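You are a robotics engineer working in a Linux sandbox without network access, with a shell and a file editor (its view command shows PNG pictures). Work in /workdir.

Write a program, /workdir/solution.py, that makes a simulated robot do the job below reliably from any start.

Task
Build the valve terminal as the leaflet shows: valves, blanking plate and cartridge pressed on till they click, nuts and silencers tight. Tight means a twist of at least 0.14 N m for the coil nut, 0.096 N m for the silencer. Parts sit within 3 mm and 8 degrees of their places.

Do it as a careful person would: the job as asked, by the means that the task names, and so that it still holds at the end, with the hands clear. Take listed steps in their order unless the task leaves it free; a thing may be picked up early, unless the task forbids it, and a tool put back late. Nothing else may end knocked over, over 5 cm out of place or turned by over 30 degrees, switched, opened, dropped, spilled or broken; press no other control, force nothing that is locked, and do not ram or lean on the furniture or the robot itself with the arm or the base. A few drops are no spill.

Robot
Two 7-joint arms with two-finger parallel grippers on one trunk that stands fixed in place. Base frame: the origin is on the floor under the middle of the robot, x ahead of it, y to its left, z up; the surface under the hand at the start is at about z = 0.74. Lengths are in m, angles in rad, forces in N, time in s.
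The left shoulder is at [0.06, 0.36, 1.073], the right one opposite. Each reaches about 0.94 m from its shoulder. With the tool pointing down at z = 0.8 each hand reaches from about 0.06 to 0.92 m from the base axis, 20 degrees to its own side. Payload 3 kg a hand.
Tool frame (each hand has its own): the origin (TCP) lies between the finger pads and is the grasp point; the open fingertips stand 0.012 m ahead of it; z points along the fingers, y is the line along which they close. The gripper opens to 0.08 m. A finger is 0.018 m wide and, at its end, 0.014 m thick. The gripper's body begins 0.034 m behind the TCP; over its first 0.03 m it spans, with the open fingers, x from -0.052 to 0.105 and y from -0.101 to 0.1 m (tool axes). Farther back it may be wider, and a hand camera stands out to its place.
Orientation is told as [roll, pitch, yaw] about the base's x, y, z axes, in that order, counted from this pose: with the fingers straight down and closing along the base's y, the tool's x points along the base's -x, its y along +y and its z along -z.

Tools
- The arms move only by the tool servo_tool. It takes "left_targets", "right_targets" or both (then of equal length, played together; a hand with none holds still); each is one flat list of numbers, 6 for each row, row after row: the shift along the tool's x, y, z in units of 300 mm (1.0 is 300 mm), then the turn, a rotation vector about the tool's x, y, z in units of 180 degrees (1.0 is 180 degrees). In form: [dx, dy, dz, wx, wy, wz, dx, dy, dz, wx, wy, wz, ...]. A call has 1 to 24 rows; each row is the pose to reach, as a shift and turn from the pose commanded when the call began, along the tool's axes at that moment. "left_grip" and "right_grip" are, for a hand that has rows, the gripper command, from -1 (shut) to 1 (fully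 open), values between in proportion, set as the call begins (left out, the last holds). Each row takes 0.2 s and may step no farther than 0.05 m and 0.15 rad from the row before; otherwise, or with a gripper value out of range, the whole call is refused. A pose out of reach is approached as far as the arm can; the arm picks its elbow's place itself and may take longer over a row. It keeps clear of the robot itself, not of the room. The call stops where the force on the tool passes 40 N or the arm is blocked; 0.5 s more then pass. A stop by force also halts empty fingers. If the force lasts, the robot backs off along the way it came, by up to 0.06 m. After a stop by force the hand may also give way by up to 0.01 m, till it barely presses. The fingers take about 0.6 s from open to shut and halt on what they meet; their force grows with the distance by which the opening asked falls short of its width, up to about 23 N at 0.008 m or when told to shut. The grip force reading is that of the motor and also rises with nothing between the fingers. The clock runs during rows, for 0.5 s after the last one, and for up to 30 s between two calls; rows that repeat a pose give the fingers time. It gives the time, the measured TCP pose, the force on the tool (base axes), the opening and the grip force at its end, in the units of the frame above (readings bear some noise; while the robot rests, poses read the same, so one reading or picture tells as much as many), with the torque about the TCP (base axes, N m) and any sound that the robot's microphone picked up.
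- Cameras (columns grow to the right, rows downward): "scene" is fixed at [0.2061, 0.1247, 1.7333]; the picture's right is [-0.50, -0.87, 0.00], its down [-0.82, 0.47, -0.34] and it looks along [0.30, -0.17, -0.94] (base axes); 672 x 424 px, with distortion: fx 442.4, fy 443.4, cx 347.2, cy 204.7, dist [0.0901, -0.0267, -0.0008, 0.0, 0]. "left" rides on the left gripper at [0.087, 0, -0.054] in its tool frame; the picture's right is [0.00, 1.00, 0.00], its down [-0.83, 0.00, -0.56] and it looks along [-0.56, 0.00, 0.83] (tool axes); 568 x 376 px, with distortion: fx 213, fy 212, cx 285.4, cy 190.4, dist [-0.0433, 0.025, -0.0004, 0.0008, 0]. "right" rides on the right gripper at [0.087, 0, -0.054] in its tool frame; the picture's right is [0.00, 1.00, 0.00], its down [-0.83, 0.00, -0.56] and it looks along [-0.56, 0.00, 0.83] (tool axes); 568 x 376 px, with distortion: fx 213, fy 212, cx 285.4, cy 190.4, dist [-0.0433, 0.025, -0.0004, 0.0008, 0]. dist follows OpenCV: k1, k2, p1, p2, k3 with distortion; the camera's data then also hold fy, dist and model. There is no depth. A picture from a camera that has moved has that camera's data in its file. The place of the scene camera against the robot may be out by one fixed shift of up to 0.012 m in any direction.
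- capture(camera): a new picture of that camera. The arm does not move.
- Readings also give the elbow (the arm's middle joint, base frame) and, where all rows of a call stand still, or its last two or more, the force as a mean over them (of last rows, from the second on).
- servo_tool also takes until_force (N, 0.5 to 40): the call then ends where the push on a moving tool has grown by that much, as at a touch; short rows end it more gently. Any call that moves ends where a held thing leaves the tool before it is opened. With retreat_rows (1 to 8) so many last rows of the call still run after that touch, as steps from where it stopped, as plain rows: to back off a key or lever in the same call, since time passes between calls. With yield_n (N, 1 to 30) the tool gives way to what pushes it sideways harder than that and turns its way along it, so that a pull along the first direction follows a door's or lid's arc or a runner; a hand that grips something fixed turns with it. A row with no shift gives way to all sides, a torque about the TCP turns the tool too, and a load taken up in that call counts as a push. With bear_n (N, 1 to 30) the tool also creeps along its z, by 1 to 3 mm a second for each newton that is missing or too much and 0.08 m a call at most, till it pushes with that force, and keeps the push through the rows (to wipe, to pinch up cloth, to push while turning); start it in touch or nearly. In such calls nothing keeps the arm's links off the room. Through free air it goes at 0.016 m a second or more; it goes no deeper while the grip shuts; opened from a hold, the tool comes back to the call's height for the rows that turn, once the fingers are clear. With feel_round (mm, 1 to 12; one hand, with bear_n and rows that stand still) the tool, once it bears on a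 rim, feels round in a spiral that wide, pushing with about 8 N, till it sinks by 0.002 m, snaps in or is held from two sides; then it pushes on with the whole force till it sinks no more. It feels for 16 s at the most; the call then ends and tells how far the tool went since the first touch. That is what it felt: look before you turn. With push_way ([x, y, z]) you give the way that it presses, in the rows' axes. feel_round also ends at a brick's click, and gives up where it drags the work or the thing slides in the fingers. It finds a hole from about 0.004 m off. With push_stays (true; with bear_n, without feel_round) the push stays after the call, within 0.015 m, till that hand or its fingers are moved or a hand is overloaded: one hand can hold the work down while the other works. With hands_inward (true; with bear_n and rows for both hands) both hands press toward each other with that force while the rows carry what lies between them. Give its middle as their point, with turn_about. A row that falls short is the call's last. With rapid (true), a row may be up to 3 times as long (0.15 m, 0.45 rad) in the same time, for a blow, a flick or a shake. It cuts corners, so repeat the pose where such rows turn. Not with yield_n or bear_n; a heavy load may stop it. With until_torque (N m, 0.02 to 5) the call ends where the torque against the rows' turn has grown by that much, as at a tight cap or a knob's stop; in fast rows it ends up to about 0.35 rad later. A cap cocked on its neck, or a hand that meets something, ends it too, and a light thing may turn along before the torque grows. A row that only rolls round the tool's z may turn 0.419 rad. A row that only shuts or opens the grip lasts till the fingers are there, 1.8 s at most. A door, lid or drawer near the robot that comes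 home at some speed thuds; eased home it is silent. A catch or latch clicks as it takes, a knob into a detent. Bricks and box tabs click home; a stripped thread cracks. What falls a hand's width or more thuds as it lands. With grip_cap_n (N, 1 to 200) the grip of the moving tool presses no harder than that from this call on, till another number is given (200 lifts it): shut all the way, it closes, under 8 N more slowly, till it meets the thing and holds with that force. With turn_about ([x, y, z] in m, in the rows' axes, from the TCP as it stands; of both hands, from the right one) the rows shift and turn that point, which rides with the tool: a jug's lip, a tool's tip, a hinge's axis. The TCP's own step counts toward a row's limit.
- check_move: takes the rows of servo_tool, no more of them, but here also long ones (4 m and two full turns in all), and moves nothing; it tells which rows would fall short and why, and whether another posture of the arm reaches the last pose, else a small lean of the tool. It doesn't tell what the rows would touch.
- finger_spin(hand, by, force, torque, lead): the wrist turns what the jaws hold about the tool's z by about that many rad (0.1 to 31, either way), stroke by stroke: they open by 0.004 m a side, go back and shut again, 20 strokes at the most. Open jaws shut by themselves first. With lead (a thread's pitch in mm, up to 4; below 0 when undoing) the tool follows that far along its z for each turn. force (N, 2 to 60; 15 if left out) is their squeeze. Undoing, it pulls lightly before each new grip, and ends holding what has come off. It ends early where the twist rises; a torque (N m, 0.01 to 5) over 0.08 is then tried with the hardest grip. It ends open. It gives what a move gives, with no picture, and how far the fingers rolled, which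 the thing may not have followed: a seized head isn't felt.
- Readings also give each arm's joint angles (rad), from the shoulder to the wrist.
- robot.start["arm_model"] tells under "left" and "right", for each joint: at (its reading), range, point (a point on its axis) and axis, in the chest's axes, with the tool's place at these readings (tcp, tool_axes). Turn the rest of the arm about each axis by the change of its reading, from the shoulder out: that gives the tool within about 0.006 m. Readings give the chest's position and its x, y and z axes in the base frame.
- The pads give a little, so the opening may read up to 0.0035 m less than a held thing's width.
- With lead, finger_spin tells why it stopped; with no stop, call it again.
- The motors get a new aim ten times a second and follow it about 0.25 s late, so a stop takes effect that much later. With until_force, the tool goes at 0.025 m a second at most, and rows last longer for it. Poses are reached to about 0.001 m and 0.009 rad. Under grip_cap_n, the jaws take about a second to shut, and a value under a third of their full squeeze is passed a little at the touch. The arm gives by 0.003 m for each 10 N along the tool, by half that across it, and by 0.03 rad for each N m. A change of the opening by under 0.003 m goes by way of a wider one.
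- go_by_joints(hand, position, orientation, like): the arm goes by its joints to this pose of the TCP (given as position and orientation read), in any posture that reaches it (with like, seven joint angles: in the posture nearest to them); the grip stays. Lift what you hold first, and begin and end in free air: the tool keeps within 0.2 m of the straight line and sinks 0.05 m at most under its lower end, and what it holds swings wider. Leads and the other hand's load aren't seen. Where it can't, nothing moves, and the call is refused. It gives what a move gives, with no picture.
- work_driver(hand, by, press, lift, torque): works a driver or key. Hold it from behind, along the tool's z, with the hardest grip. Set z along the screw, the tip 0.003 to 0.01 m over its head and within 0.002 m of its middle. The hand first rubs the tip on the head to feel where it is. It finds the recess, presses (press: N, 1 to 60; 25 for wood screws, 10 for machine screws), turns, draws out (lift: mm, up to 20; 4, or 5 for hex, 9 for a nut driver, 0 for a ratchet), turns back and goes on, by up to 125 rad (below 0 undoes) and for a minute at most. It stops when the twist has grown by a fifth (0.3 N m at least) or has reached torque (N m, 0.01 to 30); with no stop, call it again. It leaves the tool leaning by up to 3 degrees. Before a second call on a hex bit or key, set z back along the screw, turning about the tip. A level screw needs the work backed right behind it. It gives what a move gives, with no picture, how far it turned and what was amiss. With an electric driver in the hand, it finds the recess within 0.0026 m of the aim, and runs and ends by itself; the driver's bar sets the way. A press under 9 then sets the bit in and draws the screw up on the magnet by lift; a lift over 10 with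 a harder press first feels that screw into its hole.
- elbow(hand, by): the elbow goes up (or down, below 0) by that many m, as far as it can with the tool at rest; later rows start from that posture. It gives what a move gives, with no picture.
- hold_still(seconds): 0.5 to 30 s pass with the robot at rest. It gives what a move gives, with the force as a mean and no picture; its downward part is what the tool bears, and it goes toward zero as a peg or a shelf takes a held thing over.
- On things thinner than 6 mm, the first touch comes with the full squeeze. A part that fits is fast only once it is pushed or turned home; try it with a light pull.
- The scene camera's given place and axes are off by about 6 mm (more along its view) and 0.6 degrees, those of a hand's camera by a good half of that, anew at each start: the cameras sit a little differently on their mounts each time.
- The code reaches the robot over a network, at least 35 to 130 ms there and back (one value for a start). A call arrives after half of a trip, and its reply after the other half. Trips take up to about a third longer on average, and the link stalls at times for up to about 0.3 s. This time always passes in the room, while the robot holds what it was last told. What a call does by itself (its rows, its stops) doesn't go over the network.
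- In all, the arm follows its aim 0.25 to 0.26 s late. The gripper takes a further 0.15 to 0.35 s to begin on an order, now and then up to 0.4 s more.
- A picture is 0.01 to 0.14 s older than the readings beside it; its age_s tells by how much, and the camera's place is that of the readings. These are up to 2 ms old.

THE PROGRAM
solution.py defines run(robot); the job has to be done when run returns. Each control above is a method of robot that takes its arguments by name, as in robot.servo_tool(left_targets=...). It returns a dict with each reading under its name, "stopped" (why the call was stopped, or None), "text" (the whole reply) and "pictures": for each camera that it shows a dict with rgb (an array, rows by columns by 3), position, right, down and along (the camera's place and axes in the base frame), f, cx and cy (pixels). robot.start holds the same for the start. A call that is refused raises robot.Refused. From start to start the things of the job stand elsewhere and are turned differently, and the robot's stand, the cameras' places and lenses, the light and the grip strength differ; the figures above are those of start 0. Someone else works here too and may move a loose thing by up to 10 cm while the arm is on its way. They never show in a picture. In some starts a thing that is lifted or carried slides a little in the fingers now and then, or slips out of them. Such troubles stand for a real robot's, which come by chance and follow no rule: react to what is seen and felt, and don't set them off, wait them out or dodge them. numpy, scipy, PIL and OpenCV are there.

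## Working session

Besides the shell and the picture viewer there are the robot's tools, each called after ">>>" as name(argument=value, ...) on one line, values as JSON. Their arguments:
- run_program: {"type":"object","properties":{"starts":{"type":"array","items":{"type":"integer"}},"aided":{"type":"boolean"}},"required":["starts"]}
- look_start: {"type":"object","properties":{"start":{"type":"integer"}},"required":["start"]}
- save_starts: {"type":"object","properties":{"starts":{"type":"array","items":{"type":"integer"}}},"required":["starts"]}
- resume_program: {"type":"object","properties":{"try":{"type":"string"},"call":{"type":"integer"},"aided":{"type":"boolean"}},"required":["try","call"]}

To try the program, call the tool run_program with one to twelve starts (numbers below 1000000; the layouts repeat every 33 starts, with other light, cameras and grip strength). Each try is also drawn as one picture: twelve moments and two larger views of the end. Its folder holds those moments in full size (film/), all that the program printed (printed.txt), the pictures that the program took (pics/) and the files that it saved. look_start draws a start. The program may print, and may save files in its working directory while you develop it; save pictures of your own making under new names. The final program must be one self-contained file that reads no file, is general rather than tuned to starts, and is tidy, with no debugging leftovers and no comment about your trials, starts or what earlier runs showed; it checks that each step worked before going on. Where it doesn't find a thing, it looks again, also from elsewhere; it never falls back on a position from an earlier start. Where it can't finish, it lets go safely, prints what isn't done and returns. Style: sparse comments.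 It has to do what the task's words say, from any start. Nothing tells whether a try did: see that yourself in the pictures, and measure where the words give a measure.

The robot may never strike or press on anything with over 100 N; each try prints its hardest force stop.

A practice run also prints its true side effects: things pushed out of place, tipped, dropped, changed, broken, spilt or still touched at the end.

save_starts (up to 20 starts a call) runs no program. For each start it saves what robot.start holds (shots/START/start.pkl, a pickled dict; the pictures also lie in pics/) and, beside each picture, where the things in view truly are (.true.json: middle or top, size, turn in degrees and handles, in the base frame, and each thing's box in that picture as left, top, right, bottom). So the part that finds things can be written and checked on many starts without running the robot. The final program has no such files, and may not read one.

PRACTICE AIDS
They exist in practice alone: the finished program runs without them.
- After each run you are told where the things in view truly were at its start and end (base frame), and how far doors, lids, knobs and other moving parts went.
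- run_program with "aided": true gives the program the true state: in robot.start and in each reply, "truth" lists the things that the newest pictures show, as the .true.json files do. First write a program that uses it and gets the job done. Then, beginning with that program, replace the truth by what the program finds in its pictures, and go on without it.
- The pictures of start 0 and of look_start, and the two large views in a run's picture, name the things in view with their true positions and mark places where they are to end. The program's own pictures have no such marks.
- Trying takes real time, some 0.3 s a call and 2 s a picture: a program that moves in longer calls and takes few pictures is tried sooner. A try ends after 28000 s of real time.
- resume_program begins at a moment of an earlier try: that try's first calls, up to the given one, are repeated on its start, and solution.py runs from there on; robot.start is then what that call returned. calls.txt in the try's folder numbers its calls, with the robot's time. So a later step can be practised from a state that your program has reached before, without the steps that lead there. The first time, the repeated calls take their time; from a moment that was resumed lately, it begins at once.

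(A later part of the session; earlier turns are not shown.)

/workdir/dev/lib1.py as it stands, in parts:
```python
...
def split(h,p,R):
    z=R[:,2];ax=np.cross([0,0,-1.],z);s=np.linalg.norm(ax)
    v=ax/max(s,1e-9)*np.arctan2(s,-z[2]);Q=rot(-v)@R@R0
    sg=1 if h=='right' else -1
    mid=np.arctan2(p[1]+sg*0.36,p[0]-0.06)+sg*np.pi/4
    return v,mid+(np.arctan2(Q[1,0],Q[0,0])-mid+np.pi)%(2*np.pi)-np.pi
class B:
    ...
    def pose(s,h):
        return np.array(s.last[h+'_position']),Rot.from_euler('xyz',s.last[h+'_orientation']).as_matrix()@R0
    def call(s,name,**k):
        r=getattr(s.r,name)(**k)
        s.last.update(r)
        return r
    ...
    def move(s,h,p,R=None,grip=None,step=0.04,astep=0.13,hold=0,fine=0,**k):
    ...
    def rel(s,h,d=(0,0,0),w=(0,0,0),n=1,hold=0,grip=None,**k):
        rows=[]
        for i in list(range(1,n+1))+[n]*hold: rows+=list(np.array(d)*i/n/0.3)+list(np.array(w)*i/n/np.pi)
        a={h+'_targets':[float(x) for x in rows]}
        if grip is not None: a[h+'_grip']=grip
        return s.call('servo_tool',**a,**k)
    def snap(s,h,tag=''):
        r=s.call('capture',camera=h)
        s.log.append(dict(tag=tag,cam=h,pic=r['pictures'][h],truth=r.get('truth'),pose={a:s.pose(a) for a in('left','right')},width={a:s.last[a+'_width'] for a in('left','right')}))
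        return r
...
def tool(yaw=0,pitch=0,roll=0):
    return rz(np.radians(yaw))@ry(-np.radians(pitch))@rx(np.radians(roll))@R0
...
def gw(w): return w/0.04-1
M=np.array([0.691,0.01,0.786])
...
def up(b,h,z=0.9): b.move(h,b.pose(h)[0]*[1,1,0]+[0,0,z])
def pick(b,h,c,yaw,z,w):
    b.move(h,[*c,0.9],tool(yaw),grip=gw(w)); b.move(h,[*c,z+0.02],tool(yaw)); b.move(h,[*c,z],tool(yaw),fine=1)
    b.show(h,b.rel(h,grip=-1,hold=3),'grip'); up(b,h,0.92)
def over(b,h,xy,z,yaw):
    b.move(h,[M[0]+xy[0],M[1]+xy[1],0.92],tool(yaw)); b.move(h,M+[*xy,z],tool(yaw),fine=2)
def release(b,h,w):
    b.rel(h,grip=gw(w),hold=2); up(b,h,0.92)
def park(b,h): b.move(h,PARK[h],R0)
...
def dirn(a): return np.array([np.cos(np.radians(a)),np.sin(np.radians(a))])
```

```bash
cd /workdir; ls -la --time-style=full-iso runs/011_start*/ | grep -E "runs|printed|film.png|log"; ls -la --time-style=full-iso runs/011_start91/pics | head -8;  ls -la --time-style=full-iso runs/011_start124/pics | head -8; for s in 91 124 157; do echo == $s; grep -v "^grip" runs/011_start$s/printed.txt | cut -c1-190 | head -36; done
```

```text
runs/011_start124/:
-rw-r--r--  1 agent agent 1670742 1970-01-01 00:00:00.000000000 +0000 film.png
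-rw-r--r--  1 agent agent 3862873 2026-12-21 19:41:32.279699529 +0000 log.pkl
-rw-r--r--  1 agent agent    4826 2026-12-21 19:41:26.279699587 +0000 printed.txt
runs/011_start157/:
-rw-r--r--  1 agent agent 1676125 1970-01-01 00:00:00.000000000 +0000 film.png
-rw-r--r--  1 agent agent 3862873 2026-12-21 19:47:49.499695862 +0000 log.pkl
-rw-r--r--  1 agent agent    5059 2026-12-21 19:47:45.395695902 +0000 printed.txt
runs/011_start91/:
-rw-r--r--  1 agent agent 1604840 1970-01-01 00:00:00.000000000 +0000 film.png
-rw-r--r--  1 agent agent 3862873 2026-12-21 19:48:53.559695239 +0000 log.pkl
-rw-r--r--  1 agent agent    5220 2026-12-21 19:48:50.423695270 +0000 printed.txt
total 2580
drwxr-xr-x 2 agent agent   4096 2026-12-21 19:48:50.406653186 +0000 .
drwxr-xr-x 4 agent agent   4096 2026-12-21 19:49:16.215695019 +0000 ..
-rw-r--r-- 1 agent agent    274 1970-01-01 00:00:00.000000000 +0000 000_left.json
-rw-r--r-- 1 agent agent 291115 1970-01-01 00:00:00.000000000 +0000 000_left.png
-rw-r--r-- 1 agent agent    273 1970-01-01 00:00:00.000000000 +0000 000_right.json
-rw-r--r-- 1 agent agent 273117 1970-01-01 00:00:00.000000000 +0000 000_right.png
-rw-r--r-- 1 agent agent    275 1970-01-01 00:00:00.000000000 +0000 000_scene.json
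total 2536
drwxr-xr-x 2 agent agent   4096 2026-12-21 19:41:26.268047884 +0000 .
drwxr-xr-x 4 agent agent   4096 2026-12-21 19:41:45.783699398 +0000 ..
-rw-r--r-- 1 agent agent    268 1970-01-01 00:00:00.000000000 +0000 000_left.json
-rw-r--r-- 1 agent agent 263927 1970-01-01 00:00:00.000000000 +0000 000_left.png
-rw-r--r-- 1 agent agent    271 1970-01-01 00:00:00.000000000 +0000 000_right.json
-rw-r--r-- 1 agent agent 269645 1970-01-01 00:00:00.000000000 +0000 000_right.png
-rw-r--r-- 1 agent agent    275 1970-01-01 00:00:00.000000000 +0000 000_scene.json
== 91
variant 1
bear t 22.4 z 0.8285 yaw 0.00 F [-12.5, -4.1, 20.7] Tz 0.04 w 0.0085    ['heard: snap']
touch t 61.5 z 0.8631 yaw 1.92 F [0.4, 0.4, 0.9] Tz -0.06 w 0.0206   stopped in row 5 (right hand): the force on the tool changed []
bear t 63.3 z 0.8630 yaw 1.92 F [-0.8, -0.9, 2.7] Tz -0.07 w 0.0204    []
   TRUE {'name': 'coil nut', 'centre': [0.719, -0.015, 0.856], 'yaw': 44.0, 'tilt': 0, 'foot_top_z': [0.85, 0.862]}
spin t 82.1 z 0.8623 yaw -1.22 F [0.1, 0.4, -0.3] Tz 0.0 w 0.0333 6.283 3  []
spin t 110.5 z 0.8609 yaw -1.22 F [-0.1, -0.3, 0.5] Tz 0.01 w 0.034 6.283 3  []
spin t 138.8 z 0.8600 yaw -1.21 F [-0.4, 0.8, 0.1] Tz -0.04 w 0.0339 6.283 3  []
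spin t 167.2 z 0.8593 yaw -1.21 F [0.5, -1.5, 0.7] Tz 0.02 w 0.0331 6.283 3  []
spin t 195.7 z 0.8577 yaw -1.22 F [-0.3, -0.1, -0.7] Tz -0.03 w 0.0339 6.283 3  []
spin t 224.3 z 0.8564 yaw -1.22 F [-0.4, -0.4, 0.2] Tz -0.01 w 0.0331 6.283 3  []
spin t 256.3 z 0.8564 yaw -1.21 F [-0.1, 0.1, 0.7] Tz -0.02 w 0.0342 6.283 3  []
spin t 289.4 z 0.8557 yaw -1.22 F [-0.2, -0.4, -0.5] Tz -0.01 w 0.0334 6.283 3  []
   TRUE {'name': 'solenoid coil', 'centre': [0.727, -0.015, 0.826], 'yaw': -91.0, 'tilt': 0, 'foot_top_z': [0.81, 0.842]}
   TRUE {'name': 'coil nut', 'centre': [0.719, -0.015, 0.848], 'yaw': 34.0, 'tilt': 0, 'foot_top_z': [0.842, 0.854]}
over 0.15 t 298.9 z 0.8554 yaw 1.90 F [0.1, -0.5, -0.1] Tz -0.11 w 0.0207   stopped in row 3 (right hand): the torque grew by the amount []
   held t 300.0 z 0.8554 yaw 1.90 F [0.4, -0.7, -0.6] Tz -0.08 w 0.0207    []
over 0.20 t 303.4 z 0.8553 yaw 1.87 F [-0.1, -0.4, -0.7] Tz -0.09 w 0.0209   stopped in row 4 (right hand): the torque grew by the amount []
   held t 304.5 z 0.8553 yaw 1.87 F [0.4, -0.6, -0.2] Tz -0.03 w 0.0209    []
over 0.30 t 311.8 z 0.8555 yaw 1.41 F [0.1, -0.5, 0.9] Tz 0.25 w 0.0209    []
   held t 312.9 z 0.8555 yaw 1.41 F [0.2, 0.6, -0.3] Tz 0.13 w 0.0209    []
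over 0.45 t 319.0 z 0.8555 yaw 0.92 F [0.1, -0.4, -0.1] Tz 0.13 w 0.0204    []
   held t 320.1 z 0.8555 yaw 0.92 F [-0.1, -1.2, 0.7] Tz 0.08 w 0.0204    []
over 0.70 t 325.2 z 0.8556 yaw 0.44 F [2.9, -2.2, 0.7] Tz 0.14 w 0.0209    []
   held t 326.3 z 0.8556 yaw 0.44 F [2.6, -1.3, 0.2] Tz 0.14 w 0.0209    []
   TRUE {'name': 'solenoid coil', 'centre': [0.727, -0.015, 0.826], 'yaw': -91.0, 'tilt': 0, 'foot_top_z': [0.81, 0.842]}
   TRUE {'name': 'coil nut', 'centre': [0.719, -0.015, 0.848], 'yaw': 25.0, 'tilt': 0, 'foot_top_z': [0.842, 0.854]}
touch t 347.0 z 0.8217 yaw 1.92 F [0.3, -0.3, 1.2] Tz -0.02 w 0.0134   stopped in row 7 (right hand): the force on the tool changed []
bear t 348.8 z 0.8217 yaw 1.92 F [0.2, 1.2, 2.7] Tz -0.02 w 0.0134    []
   TRUE {'name': 'silencer', 'centre': [0.658, 0.072, 0.8], 'yaw': 163.0, 'tilt': 0, 'foot_top_z': [0.782, 0.819]}
  turn t 352.1 z 0.8212 yaw -1.58 F [-3.0, -0.1, 5.6] Tz -0.03 w 0.0133    []
  back t 355.2 z 0.8188 yaw 1.93 F [-0.1, 0.2, 1.1] Tz -0.04 w 0.0231    []
  turn t 358.8 z 0.8190 yaw -1.59 F [0.2, 1.8, 2.8] Tz -0.01 w 0.014    []
  back t 361.6 z 0.8185 yaw 1.94 F [-0.8, 0.2, -0.6] Tz -0.03 w 0.0228    []
  turn t 365.2 z 0.8182 yaw -1.57 F [-4.9, 1.7, 4.3] Tz -0.01 w 0.0138    []
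  back t 368.7 z 0.8176 yaw 1.95 F [0.1, 0.2, 0.6] Tz -0.03 w 0.0228    []
== 124
variant 1
bear t 22.7 z 0.8270 yaw -0.00 F [-6.8, -4.1, 18.6] Tz 0.02 w 0.0086    ['heard: snap']
touch t 62.5 z 0.8653 yaw 1.92 F [-0.8, 0.5, -0.1] Tz -0.02 w 0.0207   stopped in row 4 (right hand): the force on the tool changed []
bear t 64.2 z 0.8651 yaw 1.92 F [0.7, -0.6, 2.4] Tz 0.02 w 0.0207    []
   TRUE {'name': 'coil nut', 'centre': [0.721, -0.016, 0.857], 'yaw': 44.0, 'tilt': 1, 'foot_top_z': [0.851, 0.863]}
spin t 70.7 z 0.8627 yaw -1.40 F [1.6, -1.2, 1.4] Tz -0.01 w 0.0212 3.316 2 it has come off its thread and is still held ['heard: pop']
   TRUE {'name': 'solenoid coil', 'centre': [0.725, -0.015, 0.826], 'yaw': -91.0, 'tilt': 0, 'foot_top_z': [0.81, 0.842]}
   TRUE {'name': 'coil nut', 'centre': [0.719, -0.015, 0.855], 'yaw': -125.0, 'tilt': 0, 'foot_top_z': [0.849, 0.861]}
over 0.15 t 82.1 z 0.8634 yaw 1.44 F [1.8, 1.9, 0.6] Tz 0.04 w 0.021    []
   held t 83.2 z 0.8633 yaw 1.44 F [0.6, 0.7, 0.0] Tz 0.02 w 0.021    []
over 0.20 t 87.8 z 0.8642 yaw 0.96 F [3.2, 0.2, 1.7] Tz 0.04 w 0.0207    []
   held t 88.9 z 0.8641 yaw 0.96 F [1.2, 0.4, 2.3] Tz -0.01 w 0.0207    []
over 0.30 t 93.8 z 0.8630 yaw 0.48 F [-0.3, 0.1, 0.1] Tz 0.05 w 0.021    []
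   held t 94.8 z 0.8630 yaw 0.48 F [0.2, 0.6, 1.2] Tz -0.04 w 0.021    []
over 0.45 t 99.8 z 0.8630 yaw -0.00 F [0.5, -0.8, 0.6] Tz 0.04 w 0.0209    []
   held t 100.8 z 0.8629 yaw -0.00 F [0.0, -0.1, -0.9] Tz 0.0 w 0.0209    []
over 0.70 t 105.3 z 0.8631 yaw -0.48 F [2.3, 1.8, 0.2] Tz 0.04 w 0.0209    []
   held t 106.3 z 0.8631 yaw -0.48 F [1.4, 2.2, -0.3] Tz 0.03 w 0.0209    []
   TRUE {'name': 'solenoid coil', 'centre': [0.725, -0.015, 0.827], 'yaw': -91.0, 'tilt': 0, 'foot_top_z': [0.811, 0.843]}
   TRUE {'name': 'coil nut', 'centre': [0.719, -0.015, 0.856], 'yaw': 97.0, 'tilt': 0, 'foot_top_z': [0.849, 0.862]}
touch t 126.2 z 0.8210 yaw 1.92 F [1.4, -0.1, -0.2] Tz 0.0 w 0.0133   stopped in row 6 (right hand): the force on the tool changed []
bear t 127.9 z 0.8210 yaw 1.91 F [2.0, 0.8, 2.8] Tz 0.0 w 0.0132    []
   TRUE {'name': 'silencer', 'centre': [0.658, 0.072, 0.8], 'yaw': 163.0, 'tilt': 0, 'foot_top_z': [0.782, 0.819]}
  turn t 131.5 z 0.8207 yaw -1.58 F [1.3, -0.5, 5.2] Tz 0.02 w 0.0132    []
  back t 134.8 z 0.8177 yaw 1.92 F [0.3, -0.4, -0.2] Tz -0.02 w 0.0226    []
  turn t 139.0 z 0.8177 yaw -1.59 F [1.2, 4.6, 1.8] Tz -0.01 w 0.0145    []
  back t 142.4 z 0.8170 yaw 1.94 F [-0.4, 0.1, 0.4] Tz 0.0 w 0.0233    []
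  turn t 146.3 z 0.8169 yaw -1.57 F [-1.4, 2.9, 0.3] Tz 0.03 w 0.0142    []
  back t 149.3 z 0.8166 yaw 1.95 F [-0.4, -0.6, -0.6] Tz -0.01 w 0.0234    []
  turn t 152.8 z 0.8161 yaw -1.57 F [1.8, 3.5, 0.4] Tz -0.01 w 0.0143    []
  back t 156.6 z 0.8158 yaw 1.97 F [0.8, 0.1, -0.4] Tz -0.01 w 0.0225    []
  turn t 160.6 z 0.8165 yaw -1.55 F [0.1, 1.6, 3.7] Tz -0.02 w 0.0141    []
  back t 164.3 z 0.8143 yaw 1.98 F [-0.4, 0.0, 0.0] Tz 0.0 w 0.0231    []
  turn t 166.3 z 0.8153 yaw 0.85 F [0.3, -2.0, 3.2] Tz 0.03 w 0.0146   stopped in row 7 (right hand): the torque grew by the amount []
   TRUE {'name': 'silencer', 'centre': [0.658, 0.072, 0.798], 'yaw': 166.0, 'tilt': 0, 'foot_top_z': [0.779, 0.816]}
over 0.10 t 171.8 z 0.8140 yaw 1.90 F [0.7, 0.4, 0.0] Tz -0.04 w 0.015   stopped in row 3 (right hand): the torque grew by the amount []
== 157
variant 1
bear t 22.3 z 0.8272 yaw -0.00 F [-13.5, -2.3, 20.4] Tz -0.03 w 0.0089    ['heard: snap']
touch t 63.1 z 0.8622 yaw 1.91 F [0.2, 0.0, 0.1] Tz 0.0 w 0.0209   stopped in row 4 (right hand): the force on the tool changed ['heard: pop']
bear t 64.9 z 0.8622 yaw 1.91 F [0.3, -2.1, 4.5] Tz 0.02 w 0.0209    []
   TRUE {'name': 'coil nut', 'centre': [0.719, -0.015, 0.855], 'yaw': 44.0, 'tilt': 0, 'foot_top_z': [0.849, 0.861]}
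spin t 84.1 z 0.8610 yaw -1.23 F [0.7, -0.5, 1.0] Tz 0.0 w 0.0331 6.283 3  []
spin t 112.6 z 0.8603 yaw -1.22 F [-0.4, 0.0, -0.5] Tz 0.04 w 0.0341 6.283 3  []
spin t 141.1 z 0.8593 yaw -1.22 F [-0.2, 0.0, 0.1] Tz 0.0 w 0.034 6.283 3  []
spin t 169.6 z 0.8578 yaw -1.22 F [-0.8, 0.1, 0.0] Tz 0.0 w 0.0331 6.283 3  []
spin t 198.1 z 0.8573 yaw -1.22 F [-0.5, -0.2, -0.2] Tz 0.01 w 0.033 6.283 3  []
spin t 226.3 z 0.8566 yaw -1.22 F [0.8, 0.2, 0.3] Tz 0.0 w 0.0334 6.283 3  []
spin t 257.7 z 0.8563 yaw -1.22 F [0.0, -1.0, -0.1] Tz 0.0 w 0.0335 6.283 3  ['heard: snap']
spin t 274.4 z 0.8566 yaw -1.39 F [-0.1, -0.6, 0.1] Tz 0.11 w 0.021 3.316 2 it has come off its thread and is still held ['heard: pop']
   TRUE {'name': 'solenoid coil', 'centre': [0.726, -0.015, 0.826], 'yaw': -93.0, 'tilt': 0, 'foot_top_z': [0.81, 0.842]}
   TRUE {'name': 'coil nut', 'centre': [0.719, -0.015, 0.848], 'yaw': 28.0, 'tilt': 0, 'foot_top_z': [0.842, 0.854]}
over 0.15 t 283.7 z 0.8567 yaw 1.89 F [-0.1, 0.0, -0.7] Tz -0.06 w 0.0211   stopped in row 3 (right hand): the torque grew by the amount ['heard: snap']
   held t 284.7 z 0.8567 yaw 1.89 F [-0.5, 0.0, 0.1] Tz -0.08 w 0.0211    []
over 0.20 t 287.5 z 0.8567 yaw 1.86 F [-0.1, -0.3, 0.2] Tz -0.09 w 0.0209   stopped in row 4 (right hand): the torque grew by the amount []
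   held t 288.6 z 0.8567 yaw 1.86 F [0.5, -0.2, -0.3] Tz -0.1 w 0.0209    []
over 0.30 t 292.8 z 0.8567 yaw 1.72 F [-0.2, 0.4, 0.4] Tz -0.08 w 0.0207   stopped in row 6 (right hand): the torque grew by the amount []
   held t 293.8 z 0.8567 yaw 1.73 F [0.0, 0.5, 0.2] Tz -0.05 w 0.0208    []
over 0.45 t 301.0 z 0.8569 yaw 1.25 F [-1.6, -0.8, 0.5] Tz 0.23 w 0.0209    []
   held t 302.0 z 0.8569 yaw 1.25 F [-0.6, -0.1, -0.4] Tz 0.12 w 0.021    []
over 0.70 t 307.0 z 0.8568 yaw 0.78 F [-4.1, 1.4, -0.1] Tz 0.17 w 0.0209    []
   held t 308.0 z 0.8568 yaw 0.77 F [-3.4, 2.2, -0.2] Tz 0.1 w 0.0206    []
   TRUE {'name': 'solenoid coil', 'centre': [0.726, -0.015, 0.826], 'yaw': -94.0, 'tilt': 0, 'foot_top_z': [0.81, 0.842]}
   TRUE {'name': 'coil nut', 'centre': [0.719, -0.015, 0.848], 'yaw': 22.0, 'tilt': 0, 'foot_top_z': [0.842, 0.854]}
touch t 328.6 z 0.8208 yaw 1.92 F [0.6, -0.7, 0.3] Tz -0.01 w 0.0138   stopped in row 7 (right hand): the force on the tool changed []
bear t 330.3 z 0.8208 yaw 1.92 F [-1.1, 2.5, 2.4] Tz -0.03 w 0.0138    []
   TRUE {'name': 'silencer', 'centre': [0.658, 0.072, 0.8], 'yaw': 163.0, 'tilt': 0, 'foot_top_z': [0.782, 0.819]}
  turn t 333.6 z 0.8204 yaw -1.58 F [-2.3, 3.4, 5.2] Tz -0.01 w 0.0137    []
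  back t 336.9 z 0.8181 yaw 1.93 F [0.8, -0.2, 0.7] Tz -0.02 w 0.0225    []
  turn t 340.5 z 0.8174 yaw -1.58 F [-0.8, 4.9, 0.9] Tz 0.0 w 0.0143    []
  back t 344.0 z 0.8167 yaw 1.93 F [0.3, -0.3, 0.9] Tz -0.04 w 0.0235    []
  turn t 346.1 z 0.8172 yaw 0.76 F [-1.3, -0.4, 0.2] Tz 0.0 w 0.0142   stopped in row 7 (right hand): the torque grew by the amount ['heard: pop']
   TRUE {'name': 'silencer', 'centre': [0.658, 0.072, 0.799], 'yaw': 56.0, 'tilt': 0, 'foot_top_z': [0.781, 0.818]}
```

```bash
cd /workdir; df -h . | tail -1; cp dev/lib1.py solution.py; cat >> solution.py <<'EOF'
def run(robot):
    b=B(robot); park(b,'left'); h='right'
    seed=int(robot.start['pictures']['scene']['rgb'].astype(int).sum());rng=np.random.default_rng(seed)
    var=seed%3
    out=open('exp.txt','w')
    def P(*a): print(*a,file=out,flush=True)
    b.show=lambda h,r,t:short(r,t)
    P('variant',var)
    def heard(r): return ' '.join(l for l in r['text'].split('\n') if 'heard' in l)
    def short(r,tag):
        p,R=b.pose(h)
        P(tag,'t',r['time_s'],'p',np.round((p-M)*1000,1),'yaw %.2f'%r[h+'_orientation'][2],'F',r.get(h+'_mean force',r[h+'_wrist_force']),'T',r[h+'_ft_torque'],'w',r[h+'_width'],'ff',r[h+'_finger_force'],(r['stopped'] or '')[15:50],heard(r));return r
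    def tr(names,xy):
        for t in b.snap(h)['truth']:
            if t['name'] in names and np.hypot(*(np.array(t['centre'][:2])-M[:2]-xy))<0.015: P('   TRUE',t['name'],np.round((t['centre']-M)*1000),t['yaw'],t['tilt'])
    def world(d,n=1,**k): return b.rel(h,b.pose(h)[1].T@np.array(d,float),n=n,**k)
    def insert(xy,z,yaw,offs,f=15,ok=None):
        b.move(h,[M[0]+xy[0],M[1]+xy[1],0.92],tool(yaw))
        a=rng.uniform(0,360)
        for o in offs:
            b.move(h,M+[*(xy+dirn(a)*o*1e-3),z],tool(yaw),fine=1)
            r1=short(b.rel(h,[0,0,0.016],n=8,until_force=4),' touch off %.1f dir %d'%(o,a))
            r=short(b.rel(h,hold=7,bear_n=f),'  bear')
            if 'snap' in heard(r)+heard(r1) or (ok and b.pose(h)[0][2]-M[2]<ok): return
            world([0,0,0.008])
    def screw(xy,w,z,lead,tq,y0,a,mode,zmin=0):
        c=b.pose(h)[0].copy();n=int(np.ceil(a/0.4))
        for s in range(11):
            rows=[0]*6
            for i in list(range(1,n+1))+[n]: rows+=[0,0,(0.0005+lead*1e-3*a/6.283*i/n)/0.3 if c[2]>zmin else 0,0,0,a*i/n/np.pi]
            k={}
            if mode==1: k['yield_n']=2
            r=short(b.call('servo_tool',right_targets=rows,right_grip=-1,until_torque=tq,**k),'  turn')
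            if r['stopped']: break
            c[:2]=b.pose(h)[0][:2] if mode==1 else c[:2]+np.array(r[h+'_wrist_force'][:2])*0.00006
            c[2]=max(zmin,c[2]-lead*1e-3*a/6.283)
            p,R=b.pose(h);d=R.T@(c-p);rows=[0]*6
            for i in range(1,n+1): rows+=[*(d*i/n/0.3),0,0,-a*i/n/np.pi]
            try: short(b.call('servo_tool',right_targets=rows,right_grip=gw(w)),'  back')
            except robot.Refused as e:
                P(e);b.rel(h,grip=gw(w));b.move(h,c,tool(y0))
        b.rel(h,grip=gw(w),hold=1)
        b.move(h,c,tool(15))
        rows=[0]*6
        for i in range(1,11): rows+=[0,0,0,0,0,0.05*i/np.pi]
        short(b.call('servo_tool',right_targets=rows,right_grip=-1),'  slip')
        b.rel(h,grip=gw(w),hold=1)
    G=np.array([0.028,-0.025])
    if var<2:
        pick(b,h,[0.563,0.036]+0.006*dirn(90),90,0.790,0.03)
        insert(G,0.042+0.011,0,(3,2,1.2,0));b.rel(h,grip=gw(0.022),hold=1);tr(['green valve'],G)
        if var==0:
            for d in ([1,0,0],[0,1,0],[0,0,1]):
                b.move(h,M+[*G,0.058],tool(0 if d[0]==0 else 90),fine=1);short(b.rel(h,grip=-1,hold=2),'grip')
                for i in range(7):
                    r=short(world(np.array(d)*(0.0012 if d[2] else 0.0007),hold=2),'  push%s'%d)
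                    if 'pop' in heard(r): break
                b.move(h,M+[*G,0.058],None);short(b.rel(h,hold=6,bear_n=15),'  repress');b.rel(h,grip=gw(0.022),hold=1)
            tr(['green valve'],G)
        up(b,h,0.92)
        pick(b,h,np.array((0.57,-0.101))-0.007*dirn(33),33,0.776,0.042);o=rng.uniform(0,2);over(b,h,G+o*1e-3*dirn(rng.uniform(0,360)),0.028+0.069,0)
        short(b.rel(h,[0,0,0.05],n=20,until_force=5),'coil off %.1f'%o); release(b,h,0.036)
        pick(b,h,[0.613,-0.223],90,0.762,0.032);o=rng.uniform(0,1.5);over(b,h,G+o*1e-3*dirn(rng.uniform(0,360)),0.014+0.069,215)
        short(b.rel(h,[0,0,0.012],n=10,until_force=3),'nut off %.1f'%o);tr(['coil nut','green valve'],G)
        mode=int(rng.integers(2));P('mode',mode)
        screw(G,0.03,0,1.1,0.12,215,4.8,mode)
        tr(['coil nut','solenoid coil','green valve'],G)
        short(b.rel(h,grip=-1,hold=1),'grip');short(b.rel(h,hold=7,bear_n=20),'  repress')
        release(b,h,0.035)
    else:
        pick(b,h,[0.52,-0.155],0,0.748+0.032,0.035); insert(np.array([-0.033,0]),0.032+0.004,0,(3,2,1.2,0)); release(b,h,0.03); tr(['supply cartridge'],[-0.033,0])
        S=np.array([-0.033,-0.062])
        pick(b,h,[0.6,-0.029],0,0.748+0.041,0.035); insert(S,0.041+0.004,215,(3,2,1.2,0),4,0.039);tr(['silencer'],S)
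        mode=int(rng.integers(2));P('mode',mode)
        screw(S,0.023,0,1.0,0.08,215,4.8,mode,0.8225);tr(['silencer'],S)
        b.move(h,M+[*S,0.024],tool(15));rows=[0]*6
        for i in range(1,11): rows+=[0,0,0,0,0,0.05*i/np.pi]
        short(b.call('servo_tool',right_targets=rows,right_grip=-1),'  deep slip');release(b,h,0.03);tr(['silencer'],S)
EOF
```

```text
/dev/vda        252G  1.7G   80G   3% /
```

>>> run_program(starts=[190,223,256,289,322,355,388,421,454,487], aided=true)

```text
start 190: the program ran to its end; ended at 216 s after 118 calls; force stops 0; side effects: none; picture: runs/012_start190/film.png
truly, at the start (base frame, m): solenoid coil middle [0.601, -0.169, 0.764], turned -123.0 degrees; solenoid coil middle [0.552, -0.225, 0.764], turned -82.0 degrees; solenoid coil middle [0.57, -0.101, 0.764], turned -57.0 degrees; red valve middle [0.623, 0.167, 0.781], turned -178.0 degrees; yellow valve middle [0.5, 0.212, 0.781], turned 47.0 degrees; green valve middle [0.563, 0.036, 0.781], turned 0.0 degrees; coil nut middle [0.774, 0.246, 0.754], turned 21.0 degrees; coil nut middle [0.613, -0.223, 0.754], turned 24.0 degrees; coil nut middle [0.699, 0.268, 0.754], turned 138.0 degrees; blanking plate middle [0.568, 0.183, 0.756], turned -83.0 degrees; silencer middle [0.783, 0.114, 0.766], turned -95.0 degrees; silencer middle [0.6, -0.029, 0.766], turned 53.0 degrees; supply cartridge middle [0.52, -0.155, 0.763], turned 115.0 degrees; lab shirt middle [0.607, 0.491, 0.79]; valve manifold middle [0.691, 0.01, 0.77], turned -90.0 degrees; valve kit board middle [0.656, 0.01, 0.748], turned -90.0 degrees
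truly, at the end (base frame, m): solenoid coil middle [0.601, -0.169, 0.764], turned -123.0 degrees; solenoid coil middle [0.552, -0.225, 0.764], turned -82.0 degrees; solenoid coil middle [0.726, -0.015, 0.826], turned -91.0 degrees; red valve middle [0.623, 0.167, 0.781], turned -178.0 degrees; yellow valve middle [0.5, 0.212, 0.781], turned 47.0 degrees; green valve middle [0.713, -0.015, 0.819], turned -92.0 degrees; coil nut middle [0.774, 0.246, 0.754], turned 21.0 degrees; coil nut middle [0.719, -0.015, 0.848], turned 146.0 degrees; coil nut middle [0.699, 0.268, 0.754], turned 138.0 degrees; blanking plate middle [0.568, 0.183, 0.756], turned -83.0 degrees; silencer middle [0.783, 0.114, 0.766], turned -95.0 degrees; silencer middle [0.6, -0.029, 0.766], turned 53.0 degrees; valve manifold middle [0.691, 0.01, 0.77], turned -90.0 degrees; valve kit board middle [0.656, 0.01, 0.748], turned -90.0 degrees; valve kit leaflet middle [0.964, -0.011, 0.873], turned -91.0 degrees; lab shirt middle [0.607, 0.491, 0.79]

start 223: the program ran to its end; ended at 180 s after 97 calls; force stops 0; side effects: none; picture: runs/012_start223/film.png
truly, at the start (base frame, m): solenoid coil middle [0.601, -0.169, 0.764], turned -123.0 degrees; solenoid coil middle [0.552, -0.225, 0.764], turned -82.0 degrees; solenoid coil middle [0.57, -0.101, 0.764], turned -57.0 degrees; red valve middle [0.623, 0.167, 0.781], turned -178.0 degrees; yellow valve middle [0.5, 0.212, 0.781], turned 47.0 degrees; green valve middle [0.563, 0.036, 0.781], turned 0.0 degrees; coil nut middle [0.774, 0.246, 0.754], turned 21.0 degrees; coil nut middle [0.613, -0.223, 0.754], turned 24.0 degrees; coil nut middle [0.699, 0.268, 0.754], turned 138.0 degrees; blanking plate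 middle [0.568, 0.183, 0.756], turned -83.0 degrees; silencer middle [0.783, 0.114, 0.766], turned -95.0 degrees; silencer middle [0.6, -0.029, 0.766], turned 53.0 degrees; supply cartridge middle [0.52, -0.155, 0.763], turned 115.0 degrees; lab shirt middle [0.607, 0.491, 0.79]; wash basket middle [0.721, 0.485, 0.77], turned 90.0 degrees; folded lab shirt middle [0.655, -0.444, 0.769], turned -89.0 degrees
truly, at the end (base frame, m): solenoid coil middle [0.601, -0.169, 0.764], turned -123.0 degrees; solenoid coil middle [0.552, -0.225, 0.764], turned -82.0 degrees; solenoid coil middle [0.531, -0.031, 0.764], turned -43.0 degrees; red valve middle [0.623, 0.167, 0.781], turned -178.0 degrees; yellow valve middle [0.5, 0.212, 0.781], turned 47.0 degrees; green valve middle [0.713, -0.015, 0.82], turned -92.0 degrees; coil nut middle [0.774, 0.246, 0.754], turned 21.0 degrees; coil nut middle [0.719, -0.015, 0.849], turned 148.0 degrees; coil nut middle [0.699, 0.268, 0.754], turned 138.0 degrees; blanking plate middle [0.568, 0.183, 0.756], turned -83.0 degrees; silencer middle [0.783, 0.114, 0.766], turned -95.0 degrees; silencer middle [0.6, -0.029, 0.766], turned 53.0 degrees; valve manifold middle [0.691, 0.01, 0.77], turned -90.0 degrees; valve kit board middle [0.656, 0.01, 0.748], turned -90.0 degrees; valve kit leaflet middle [0.964, -0.011, 0.873], turned -91.0 degrees; lab shirt middle [0.607, 0.491, 0.79]

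start 256: the program ran to its end; ended at 113 s after 65 calls; force stops 0; side effects: none; picture: runs/012_start256/film.png
truly, at the start (base frame, m): solenoid coil middle [0.601, -0.169, 0.764], turned -123.0 degrees; solenoid coil middle [0.552, -0.225, 0.764], turned -82.0 degrees; solenoid coil middle [0.57, -0.101, 0.764], turned -57.0 degrees; red valve middle [0.623, 0.167, 0.781], turned -178.0 degrees; yellow valve middle [0.5, 0.212, 0.781], turned 47.0 degrees; green valve middle [0.563, 0.036, 0.781], turned 0.0 degrees; coil nut middle [0.774, 0.246, 0.754], turned 21.0 degrees; coil nut middle [0.613, -0.223, 0.754], turned 24.0 degrees; coil nut middle [0.699, 0.268, 0.754], turned 138.0 degrees; blanking plate middle [0.568, 0.183, 0.756], turned -83.0 degrees; silencer middle [0.783, 0.114, 0.766], turned -95.0 degrees; silencer middle [0.6, -0.029, 0.766], turned 53.0 degrees; supply cartridge middle [0.52, -0.155, 0.763], turned 115.0 degrees; folded lab shirt middle [0.655, -0.444, 0.769], turned -89.0 degrees; folded lab shirt middle [0.672, -0.439, 0.749], turned -91.0 degrees; valve manifold middle [0.691, 0.01, 0.77], turned -90.0 degrees
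truly, at the end (base frame, m): solenoid coil middle [0.601, -0.169, 0.764], turned -123.0 degrees; solenoid coil middle [0.552, -0.225, 0.764], turned -82.0 degrees; solenoid coil middle [0.57, -0.101, 0.764], turned -57.0 degrees; red valve middle [0.623, 0.167, 0.781], turned -178.0 degrees; yellow valve middle [0.5, 0.212, 0.781], turned 47.0 degrees; green valve middle [0.563, 0.036, 0.781], turned 0.0 degrees; coil nut middle [0.774, 0.246, 0.754], turned 21.0 degrees; coil nut middle [0.613, -0.223, 0.754], turned 24.0 degrees; coil nut middle [0.699, 0.268, 0.754], turned 138.0 degrees; blanking plate middle [0.568, 0.183, 0.756], turned -83.0 degrees; silencer middle [0.783, 0.114, 0.766], turned -95.0 degrees; silencer middle [0.658, -0.052, 0.798], turned -92.0 degrees; supply cartridge middle [0.658, 0.01, 0.795], turned 115.0 degrees; valve manifold middle [0.691, 0.01, 0.77], turned -90.0 degrees; valve kit board middle [0.656, 0.01, 0.748], turned -90.0 degrees; valve kit leaflet middle [0.964, -0.011, 0.873], turned -91.0 degrees

start 289: the program ran to its end; ended at 191 s after 109 calls; force stops 0; side effects: none; picture: runs/012_start289/film.png
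truly, at the start (base frame, m): solenoid coil middle [0.601, -0.169, 0.764], turned -123.0 degrees; solenoid coil middle [0.552, -0.225, 0.764], turned -82.0 degrees; solenoid coil middle [0.57, -0.101, 0.764], turned -57.0 degrees; red valve middle [0.623, 0.167, 0.781], turned -178.0 degrees; yellow valve middle [0.5, 0.212, 0.781], turned 47.0 degrees; green valve middle [0.563, 0.036, 0.781], turned 0.0 degrees; coil nut middle [0.774, 0.246, 0.754], turned 21.0 degrees; coil nut middle [0.613, -0.223, 0.754], turned 24.0 degrees; coil nut middle [0.699, 0.268, 0.754], turned 138.0 degrees; blanking plate middle [0.568, 0.183, 0.756], turned -83.0 degrees; silencer middle [0.783, 0.114, 0.766], turned -95.0 degrees; silencer middle [0.6, -0.029, 0.766], turned 53.0 degrees; supply cartridge middle [0.52, -0.155, 0.763], turned 115.0 degrees; lab shirt middle [0.607, 0.491, 0.79]; wash basket middle [0.721, 0.485, 0.77], turned 90.0 degrees; valve manifold middle [0.691, 0.01, 0.77], turned -90.0 degrees
truly, at the end (base frame, m): solenoid coil middle [0.601, -0.169, 0.764], turned -123.0 degrees; solenoid coil middle [0.552, -0.225, 0.764], turned -82.0 degrees; solenoid coil middle [0.726, -0.015, 0.826], turned -91.0 degrees; red valve middle [0.623, 0.167, 0.781], turned -178.0 degrees; yellow valve middle [0.5, 0.212, 0.781], turned 47.0 degrees; green valve middle [0.713, -0.015, 0.819], turned -92.0 degrees; coil nut middle [0.774, 0.246, 0.754], turned 21.0 degrees; coil nut middle [0.719, -0.015, 0.848], turned 137.0 degrees; coil nut middle [0.699, 0.268, 0.754], turned 138.0 degrees; blanking plate middle [0.568, 0.183, 0.756], turned -83.0 degrees; silencer middle [0.783, 0.114, 0.766], turned -95.0 degrees; silencer middle [0.6, -0.029, 0.766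], turned 53.0 degrees; valve manifold middle [0.691, 0.01, 0.77], turned -90.0 degrees; valve kit board middle [0.656, 0.01, 0.748], turned -90.0 degrees; valve kit leaflet middle [0.964, -0.011, 0.873], turned -91.0 degrees; lab shirt middle [0.607, 0.491, 0.79]

start 322: the program ran to its end; ended at 230 s after 112 calls; force stops 0; side effects: none; picture: runs/012_start322/film.png
truly, at the start (base frame, m): solenoid coil middle [0.601, -0.169, 0.764], turned -123.0 degrees; solenoid coil middle [0.552, -0.225, 0.764], turned -82.0 degrees; solenoid coil middle [0.57, -0.101, 0.764], turned -57.0 degrees; red valve middle [0.623, 0.167, 0.781], turned -178.0 degrees; yellow valve middle [0.5, 0.212, 0.781], turned 47.0 degrees; green valve middle [0.563, 0.036, 0.781], turned 0.0 degrees; coil nut middle [0.774, 0.246, 0.754], turned 21.0 degrees; coil nut middle [0.613, -0.223, 0.754], turned 24.0 degrees; coil nut middle [0.699, 0.268, 0.754], turned 138.0 degrees; blanking plate middle [0.568, 0.183, 0.756], turned -83.0 degrees; silencer middle [0.783, 0.114, 0.766], turned -95.0 degrees; silencer middle [0.6, -0.029, 0.766], turned 53.0 degrees; supply cartridge middle [0.52, -0.155, 0.763], turned 115.0 degrees; lab shirt middle [0.607, 0.491, 0.79]; valve manifold middle [0.691, 0.01, 0.77], turned -90.0 degrees; valve kit board middle [0.656, 0.01, 0.748], turned -90.0 degrees
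truly, at the end (base frame, m): solenoid coil middle [0.601, -0.169, 0.764], turned -123.0 degrees; solenoid coil middle [0.737, 0.004, 0.802], turned -98.0 degrees; red valve middle [0.623, 0.167, 0.781], turned -178.0 degrees; yellow valve middle [0.5, 0.212, 0.781], turned 47.0 degrees; green valve middle [0.682, -0.027, 0.821], turned -155.0 degrees; coil nut middle [0.774, 0.246, 0.754], turned 21.0 degrees; coil nut middle [0.711, -0.052, 0.797], turned 57.0 degrees; coil nut middle [0.699, 0.268, 0.754], turned 138.0 degrees; blanking plate middle [0.568, 0.183, 0.756], turned -83.0 degrees; silencer middle [0.783, 0.114, 0.766], turned -95.0 degrees; silencer middle [0.6, -0.029, 0.766], turned 53.0 degrees; supply cartridge middle [0.52, -0.155, 0.763], turned 115.0 degrees; valve manifold middle [0.691, 0.01, 0.77], turned -90.0 degrees; valve kit board middle [0.656, 0.01, 0.748], turned -90.0 degrees; valve kit leaflet middle [0.964, -0.011, 0.873], turned -91.0 degrees; lab shirt middle [0.607, 0.491, 0.79]

start 355: the program ran to its end; ended at 105 s after 60 calls; force stops 0; side effects: none; picture: runs/012_start355/film.png
truly, at the start (base frame, m): solenoid coil middle [0.601, -0.169, 0.764], turned -123.0 degrees; solenoid coil middle [0.552, -0.225, 0.764], turned -82.0 degrees; solenoid coil middle [0.57, -0.101, 0.764], turned -57.0 degrees; red valve middle [0.623, 0.167, 0.781], turned -178.0 degrees; yellow valve middle [0.5, 0.212, 0.781], turned 47.0 degrees; green valve middle [0.563, 0.036, 0.781], turned 0.0 degrees; coil nut middle [0.774, 0.246, 0.754], turned 21.0 degrees; coil nut middle [0.613, -0.223, 0.754], turned 24.0 degrees; coil nut middle [0.699, 0.268, 0.754], turned 138.0 degrees; blanking plate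 middle [0.568, 0.183, 0.756], turned -83.0 degrees; silencer middle [0.783, 0.114, 0.766], turned -95.0 degrees; silencer middle [0.6, -0.029, 0.766], turned 53.0 degrees; supply cartridge middle [0.52, -0.155, 0.763], turned 115.0 degrees; lab shirt middle [0.607, 0.491, 0.79]; valve manifold middle [0.691, 0.01, 0.77], turned -90.0 degrees; valve kit board middle [0.656, 0.01, 0.748], turned -90.0 degrees
truly, at the end (base frame, m): solenoid coil middle [0.601, -0.169, 0.764], turned -123.0 degrees; solenoid coil middle [0.552, -0.225, 0.764], turned -82.0 degrees; solenoid coil middle [0.57, -0.101, 0.764], turned -57.0 degrees; red valve middle [0.623, 0.167, 0.781], turned -178.0 degrees; yellow valve middle [0.5, 0.212, 0.781], turned 47.0 degrees; green valve middle [0.563, 0.036, 0.781], turned 0.0 degrees; coil nut middle [0.774, 0.246, 0.754], turned 21.0 degrees; coil nut middle [0.613, -0.223, 0.754], turned 24.0 degrees; coil nut middle [0.699, 0.268, 0.754], turned 138.0 degrees; blanking plate middle [0.568, 0.183, 0.756], turned -83.0 degrees; silencer middle [0.783, 0.114, 0.766], turned -95.0 degrees; silencer middle [0.658, -0.052, 0.798], turned -91.0 degrees; supply cartridge middle [0.658, 0.01, 0.795], turned 116.0 degrees; valve manifold middle [0.691, 0.01, 0.77], turned -90.0 degrees; valve kit board middle [0.656, 0.01, 0.748], turned -90.0 degrees; valve kit leaflet middle [0.964, -0.011, 0.873], turned -91.0 degrees

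start 388: the program ran to its end; ended at 83 s after 55 calls; force stops 0; side effects: none; picture: runs/012_start388/film.png
truly, at the start (base frame, m): solenoid coil middle [0.601, -0.169, 0.764], turned -123.0 degrees; solenoid coil middle [0.552, -0.225, 0.764], turned -82.0 degrees; solenoid coil middle [0.57, -0.101, 0.764], turned -57.0 degrees; red valve middle [0.623, 0.167, 0.781], turned -178.0 degrees; yellow valve middle [0.5, 0.212, 0.781], turned 47.0 degrees; green valve middle [0.563, 0.036, 0.781], turned 0.0 degrees; coil nut middle [0.774, 0.246, 0.754], turned 21.0 degrees; coil nut middle [0.613, -0.223, 0.754], turned 24.0 degrees; coil nut middle [0.699, 0.268, 0.754], turned 138.0 degrees; blanking plate middle [0.568, 0.183, 0.756], turned -83.0 degrees; silencer middle [0.783, 0.114, 0.766], turned -95.0 degrees; silencer middle [0.6, -0.029, 0.766], turned 53.0 degrees; supply cartridge middle [0.52, -0.155, 0.763], turned 115.0 degrees; valve manifold middle [0.691, 0.01, 0.77], turned -90.0 degrees; valve kit board middle [0.656, 0.01, 0.748], turned -90.0 degrees; lab shirt middle [0.607, 0.491, 0.79]
truly, at the end (base frame, m): solenoid coil middle [0.601, -0.169, 0.764], turned -123.0 degrees; solenoid coil middle [0.552, -0.225, 0.764], turned -82.0 degrees; solenoid coil middle [0.726, -0.014, 0.832], turned -88.0 degrees; red valve middle [0.623, 0.167, 0.781], turned -178.0 degrees; yellow valve middle [0.5, 0.212, 0.781], turned 47.0 degrees; green valve middle [0.713, -0.015, 0.819], turned -91.0 degrees; coil nut middle [0.774, 0.246, 0.754], turned 21.0 degrees; coil nut middle [0.719, -0.015, 0.855], turned -115.0 degrees; coil nut middle [0.699, 0.268, 0.754], turned 138.0 degrees; blanking plate middle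 [0.568, 0.183, 0.756], turned -83.0 degrees; silencer middle [0.783, 0.114, 0.766], turned -95.0 degrees; silencer middle [0.6, -0.029, 0.766], turned 53.0 degrees; supply cartridge middle [0.52, -0.155, 0.763], turned 115.0 degrees; valve manifold middle [0.691, 0.01, 0.77], turned -90.0 degrees; valve kit board middle [0.656, 0.01, 0.748], turned -90.0 degrees; valve kit leaflet middle [0.964, -0.012, 0.873], turned -91.0 degrees

start 421: the program ran to its end; ended at 139 s after 66 calls; force stops 0; side effects: none; picture: runs/012_start421/film.png
truly, at the start (base frame, m): solenoid coil middle [0.601, -0.169, 0.764], turned -123.0 degrees; solenoid coil middle [0.552, -0.225, 0.764], turned -82.0 degrees; solenoid coil middle [0.57, -0.101, 0.764], turned -57.0 degrees; red valve middle [0.623, 0.167, 0.781], turned -178.0 degrees; yellow valve middle [0.5, 0.212, 0.781], turned 47.0 degrees; green valve middle [0.563, 0.036, 0.781], turned 0.0 degrees; coil nut middle [0.774, 0.246, 0.754], turned 21.0 degrees; coil nut middle [0.613, -0.223, 0.754], turned 24.0 degrees; coil nut middle [0.699, 0.268, 0.754], turned 138.0 degrees; blanking plate middle [0.568, 0.183, 0.756], turned -83.0 degrees; silencer middle [0.783, 0.114, 0.766], turned -95.0 degrees; silencer middle [0.6, -0.029, 0.766], turned 53.0 degrees; supply cartridge middle [0.52, -0.155, 0.763], turned 115.0 degrees; lab shirt middle [0.607, 0.491, 0.79]; folded lab shirt middle [0.655, -0.444, 0.769], turned -89.0 degrees; folded lab shirt middle [0.672, -0.439, 0.749], turned -91.0 degrees
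truly, at the end (base frame, m): solenoid coil middle [0.601, -0.169, 0.764], turned -123.0 degrees; solenoid coil middle [0.726, -0.015, 0.826], turned -92.0 degrees; red valve middle [0.623, 0.167, 0.781], turned -178.0 degrees; yellow valve middle [0.5, 0.212, 0.781], turned 47.0 degrees; green valve middle [0.713, -0.015, 0.819], turned -92.0 degrees; coil nut middle [0.774, 0.246, 0.754], turned 21.0 degrees; coil nut middle [0.719, -0.015, 0.848], turned 41.0 degrees; coil nut middle [0.699, 0.268, 0.754], turned 138.0 degrees; blanking plate middle [0.568, 0.183, 0.756], turned -83.0 degrees; silencer middle [0.783, 0.114, 0.766], turned -95.0 degrees; silencer middle [0.6, -0.029, 0.766], turned 53.0 degrees; valve manifold middle [0.691, 0.01, 0.77], turned -90.0 degrees; valve kit board middle [0.656, 0.01, 0.748], turned -90.0 degrees; valve kit leaflet middle [0.964, -0.011, 0.873], turned -91.0 degrees; lab shirt middle [0.607, 0.491, 0.79]; wash basket middle [0.721, 0.485, 0.77], turned 90.0 degrees

start 454: the program ran to its end; ended at 93 s after 50 calls; force stops 0; side effects: none; picture: runs/012_start454/film.png
truly, at the start (base frame, m): solenoid coil middle [0.601, -0.169, 0.764], turned -123.0 degrees; solenoid coil middle [0.552, -0.225, 0.764], turned -82.0 degrees; solenoid coil middle [0.57, -0.101, 0.764], turned -57.0 degrees; red valve middle [0.623, 0.167, 0.781], turned -178.0 degrees; yellow valve middle [0.5, 0.212, 0.781], turned 47.0 degrees; green valve middle [0.563, 0.036, 0.781], turned 0.0 degrees; coil nut middle [0.774, 0.246, 0.754], turned 21.0 degrees; coil nut middle [0.613, -0.223, 0.754], turned 24.0 degrees; coil nut middle [0.699, 0.268, 0.754], turned 138.0 degrees; blanking plate middle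 [0.568, 0.183, 0.756], turned -83.0 degrees; silencer middle [0.783, 0.114, 0.766], turned -95.0 degrees; silencer middle [0.6, -0.029, 0.766], turned 53.0 degrees; supply cartridge middle [0.52, -0.155, 0.763], turned 115.0 degrees; lab shirt middle [0.607, 0.491, 0.79]; valve manifold middle [0.691, 0.01, 0.77], turned -90.0 degrees; valve kit board middle [0.656, 0.01, 0.748], turned -90.0 degrees
truly, at the end (base frame, m): solenoid coil middle [0.601, -0.169, 0.764], turned -123.0 degrees; solenoid coil middle [0.552, -0.225, 0.764], turned -82.0 degrees; solenoid coil middle [0.57, -0.101, 0.764], turned -57.0 degrees; red valve middle [0.623, 0.167, 0.781], turned -178.0 degrees; yellow valve middle [0.5, 0.212, 0.781], turned 47.0 degrees; green valve middle [0.563, 0.036, 0.781], turned 0.0 degrees; coil nut middle [0.774, 0.246, 0.754], turned 21.0 degrees; coil nut middle [0.613, -0.223, 0.754], turned 24.0 degrees; coil nut middle [0.699, 0.268, 0.754], turned 138.0 degrees; blanking plate middle [0.568, 0.183, 0.756], turned -83.0 degrees; silencer middle [0.783, 0.114, 0.766], turned -95.0 degrees; silencer middle [0.658, -0.052, 0.798], turned -105.0 degrees; supply cartridge middle [0.658, 0.01, 0.795], turned 116.0 degrees; valve manifold middle [0.691, 0.01, 0.77], turned -90.0 degrees; valve kit board middle [0.656, 0.01, 0.748], turned -90.0 degrees; valve kit leaflet middle [0.964, -0.011, 0.873], turned -91.0 degrees

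start 487: the program ran to its end; ended at 249 s after 128 calls; force stops 1, the hardest at 40 N; side effects: none; picture: runs/012_start487/film.png
truly, at the start (base frame, m): solenoid coil middle [0.601, -0.169, 0.764], turned -123.0 degrees; solenoid coil middle [0.552, -0.225, 0.764], turned -82.0 degrees; solenoid coil middle [0.57, -0.101, 0.764], turned -57.0 degrees; red valve middle [0.623, 0.167, 0.781], turned -178.0 degrees; yellow valve middle [0.5, 0.212, 0.781], turned 47.0 degrees; green valve middle [0.563, 0.036, 0.781], turned 0.0 degrees; coil nut middle [0.774, 0.246, 0.754], turned 21.0 degrees; coil nut middle [0.613, -0.223, 0.754], turned 24.0 degrees; coil nut middle [0.699, 0.268, 0.754], turned 138.0 degrees; blanking plate middle [0.568, 0.183, 0.756], turned -83.0 degrees; silencer middle [0.783, 0.114, 0.766], turned -95.0 degrees; silencer middle [0.6, -0.029, 0.766], turned 53.0 degrees; supply cartridge middle [0.52, -0.155, 0.763], turned 115.0 degrees; lab shirt middle [0.607, 0.491, 0.79]; valve manifold middle [0.691, 0.01, 0.77], turned -90.0 degrees; valve kit board middle [0.656, 0.01, 0.748], turned -90.0 degrees
truly, at the end (base frame, m): solenoid coil middle [0.601, -0.169, 0.764], turned -123.0 degrees; solenoid coil middle [0.552, -0.225, 0.764], turned -82.0 degrees; solenoid coil middle [0.731, -0.012, 0.804], turned -87.0 degrees; red valve middle [0.623, 0.167, 0.781], turned -178.0 degrees; yellow valve middle [0.5, 0.212, 0.781], turned 47.0 degrees; green valve middle [0.614, 0.025, 0.781], turned -17.0 degrees; coil nut middle [0.774, 0.246, 0.754], turned 21.0 degrees; coil nut middle [0.717, 0.013, 0.797], turned -179.0 degrees; coil nut middle [0.699, 0.268, 0.754], turned 138.0 degrees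; blanking plate middle [0.568, 0.183, 0.756], turned -83.0 degrees; silencer middle [0.783, 0.114, 0.766], turned -95.0 degrees; silencer middle [0.6, -0.029, 0.766], turned 53.0 degrees; supply cartridge middle [0.52, -0.155, 0.763], turned 115.0 degrees; valve manifold middle [0.691, 0.01, 0.77], turned -90.0 degrees; valve kit board middle [0.656, 0.01, 0.748], turned -90.0 degrees; valve kit leaflet middle [0.964, -0.011, 0.873], turned -91.0 degrees
stopped stopped in row 10 (right hand): the held thing left the tool; the commanded pose is now the measured one
```

```bash
cd /workdir; for d in runs/012*; do echo $d $(head -1 $d/exp.txt) $(grep mode $d/exp.txt) $(stat -c %y $d/printed.txt | cut -c12-19) $(tail -1 $d/calls.txt | cut -c1-60); done
```

```text
runs/012_start190 variant 0 mode 1 19:57:37 118 215.8 s servo_tool
runs/012_start223 variant 0 mode 1 19:56:51 97 179.6 s servo_tool
runs/012_start256 variant 2 mode 1 19:56:04 65 113.2 s capture
runs/012_start289 variant 0 mode 0 19:56:51 109 191.0 s servo_tool
runs/012_start322 variant 0 mode 1 19:56:51 112 229.8 s servo_tool
runs/012_start355 variant 2 mode 1 19:56:04 60 105.3 s capture
runs/012_start388 variant 1 mode 0 19:57:35 55 83.1 s servo_tool
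runs/012_start421 variant 1 mode 0 19:56:52 66 138.5 s servo_tool
runs/012_start454 variant 2 mode 1 19:56:04 50 92.6 s capture
runs/012_start487 variant 0 mode 1 19:56:27 128 249.0 s servo_tool
```

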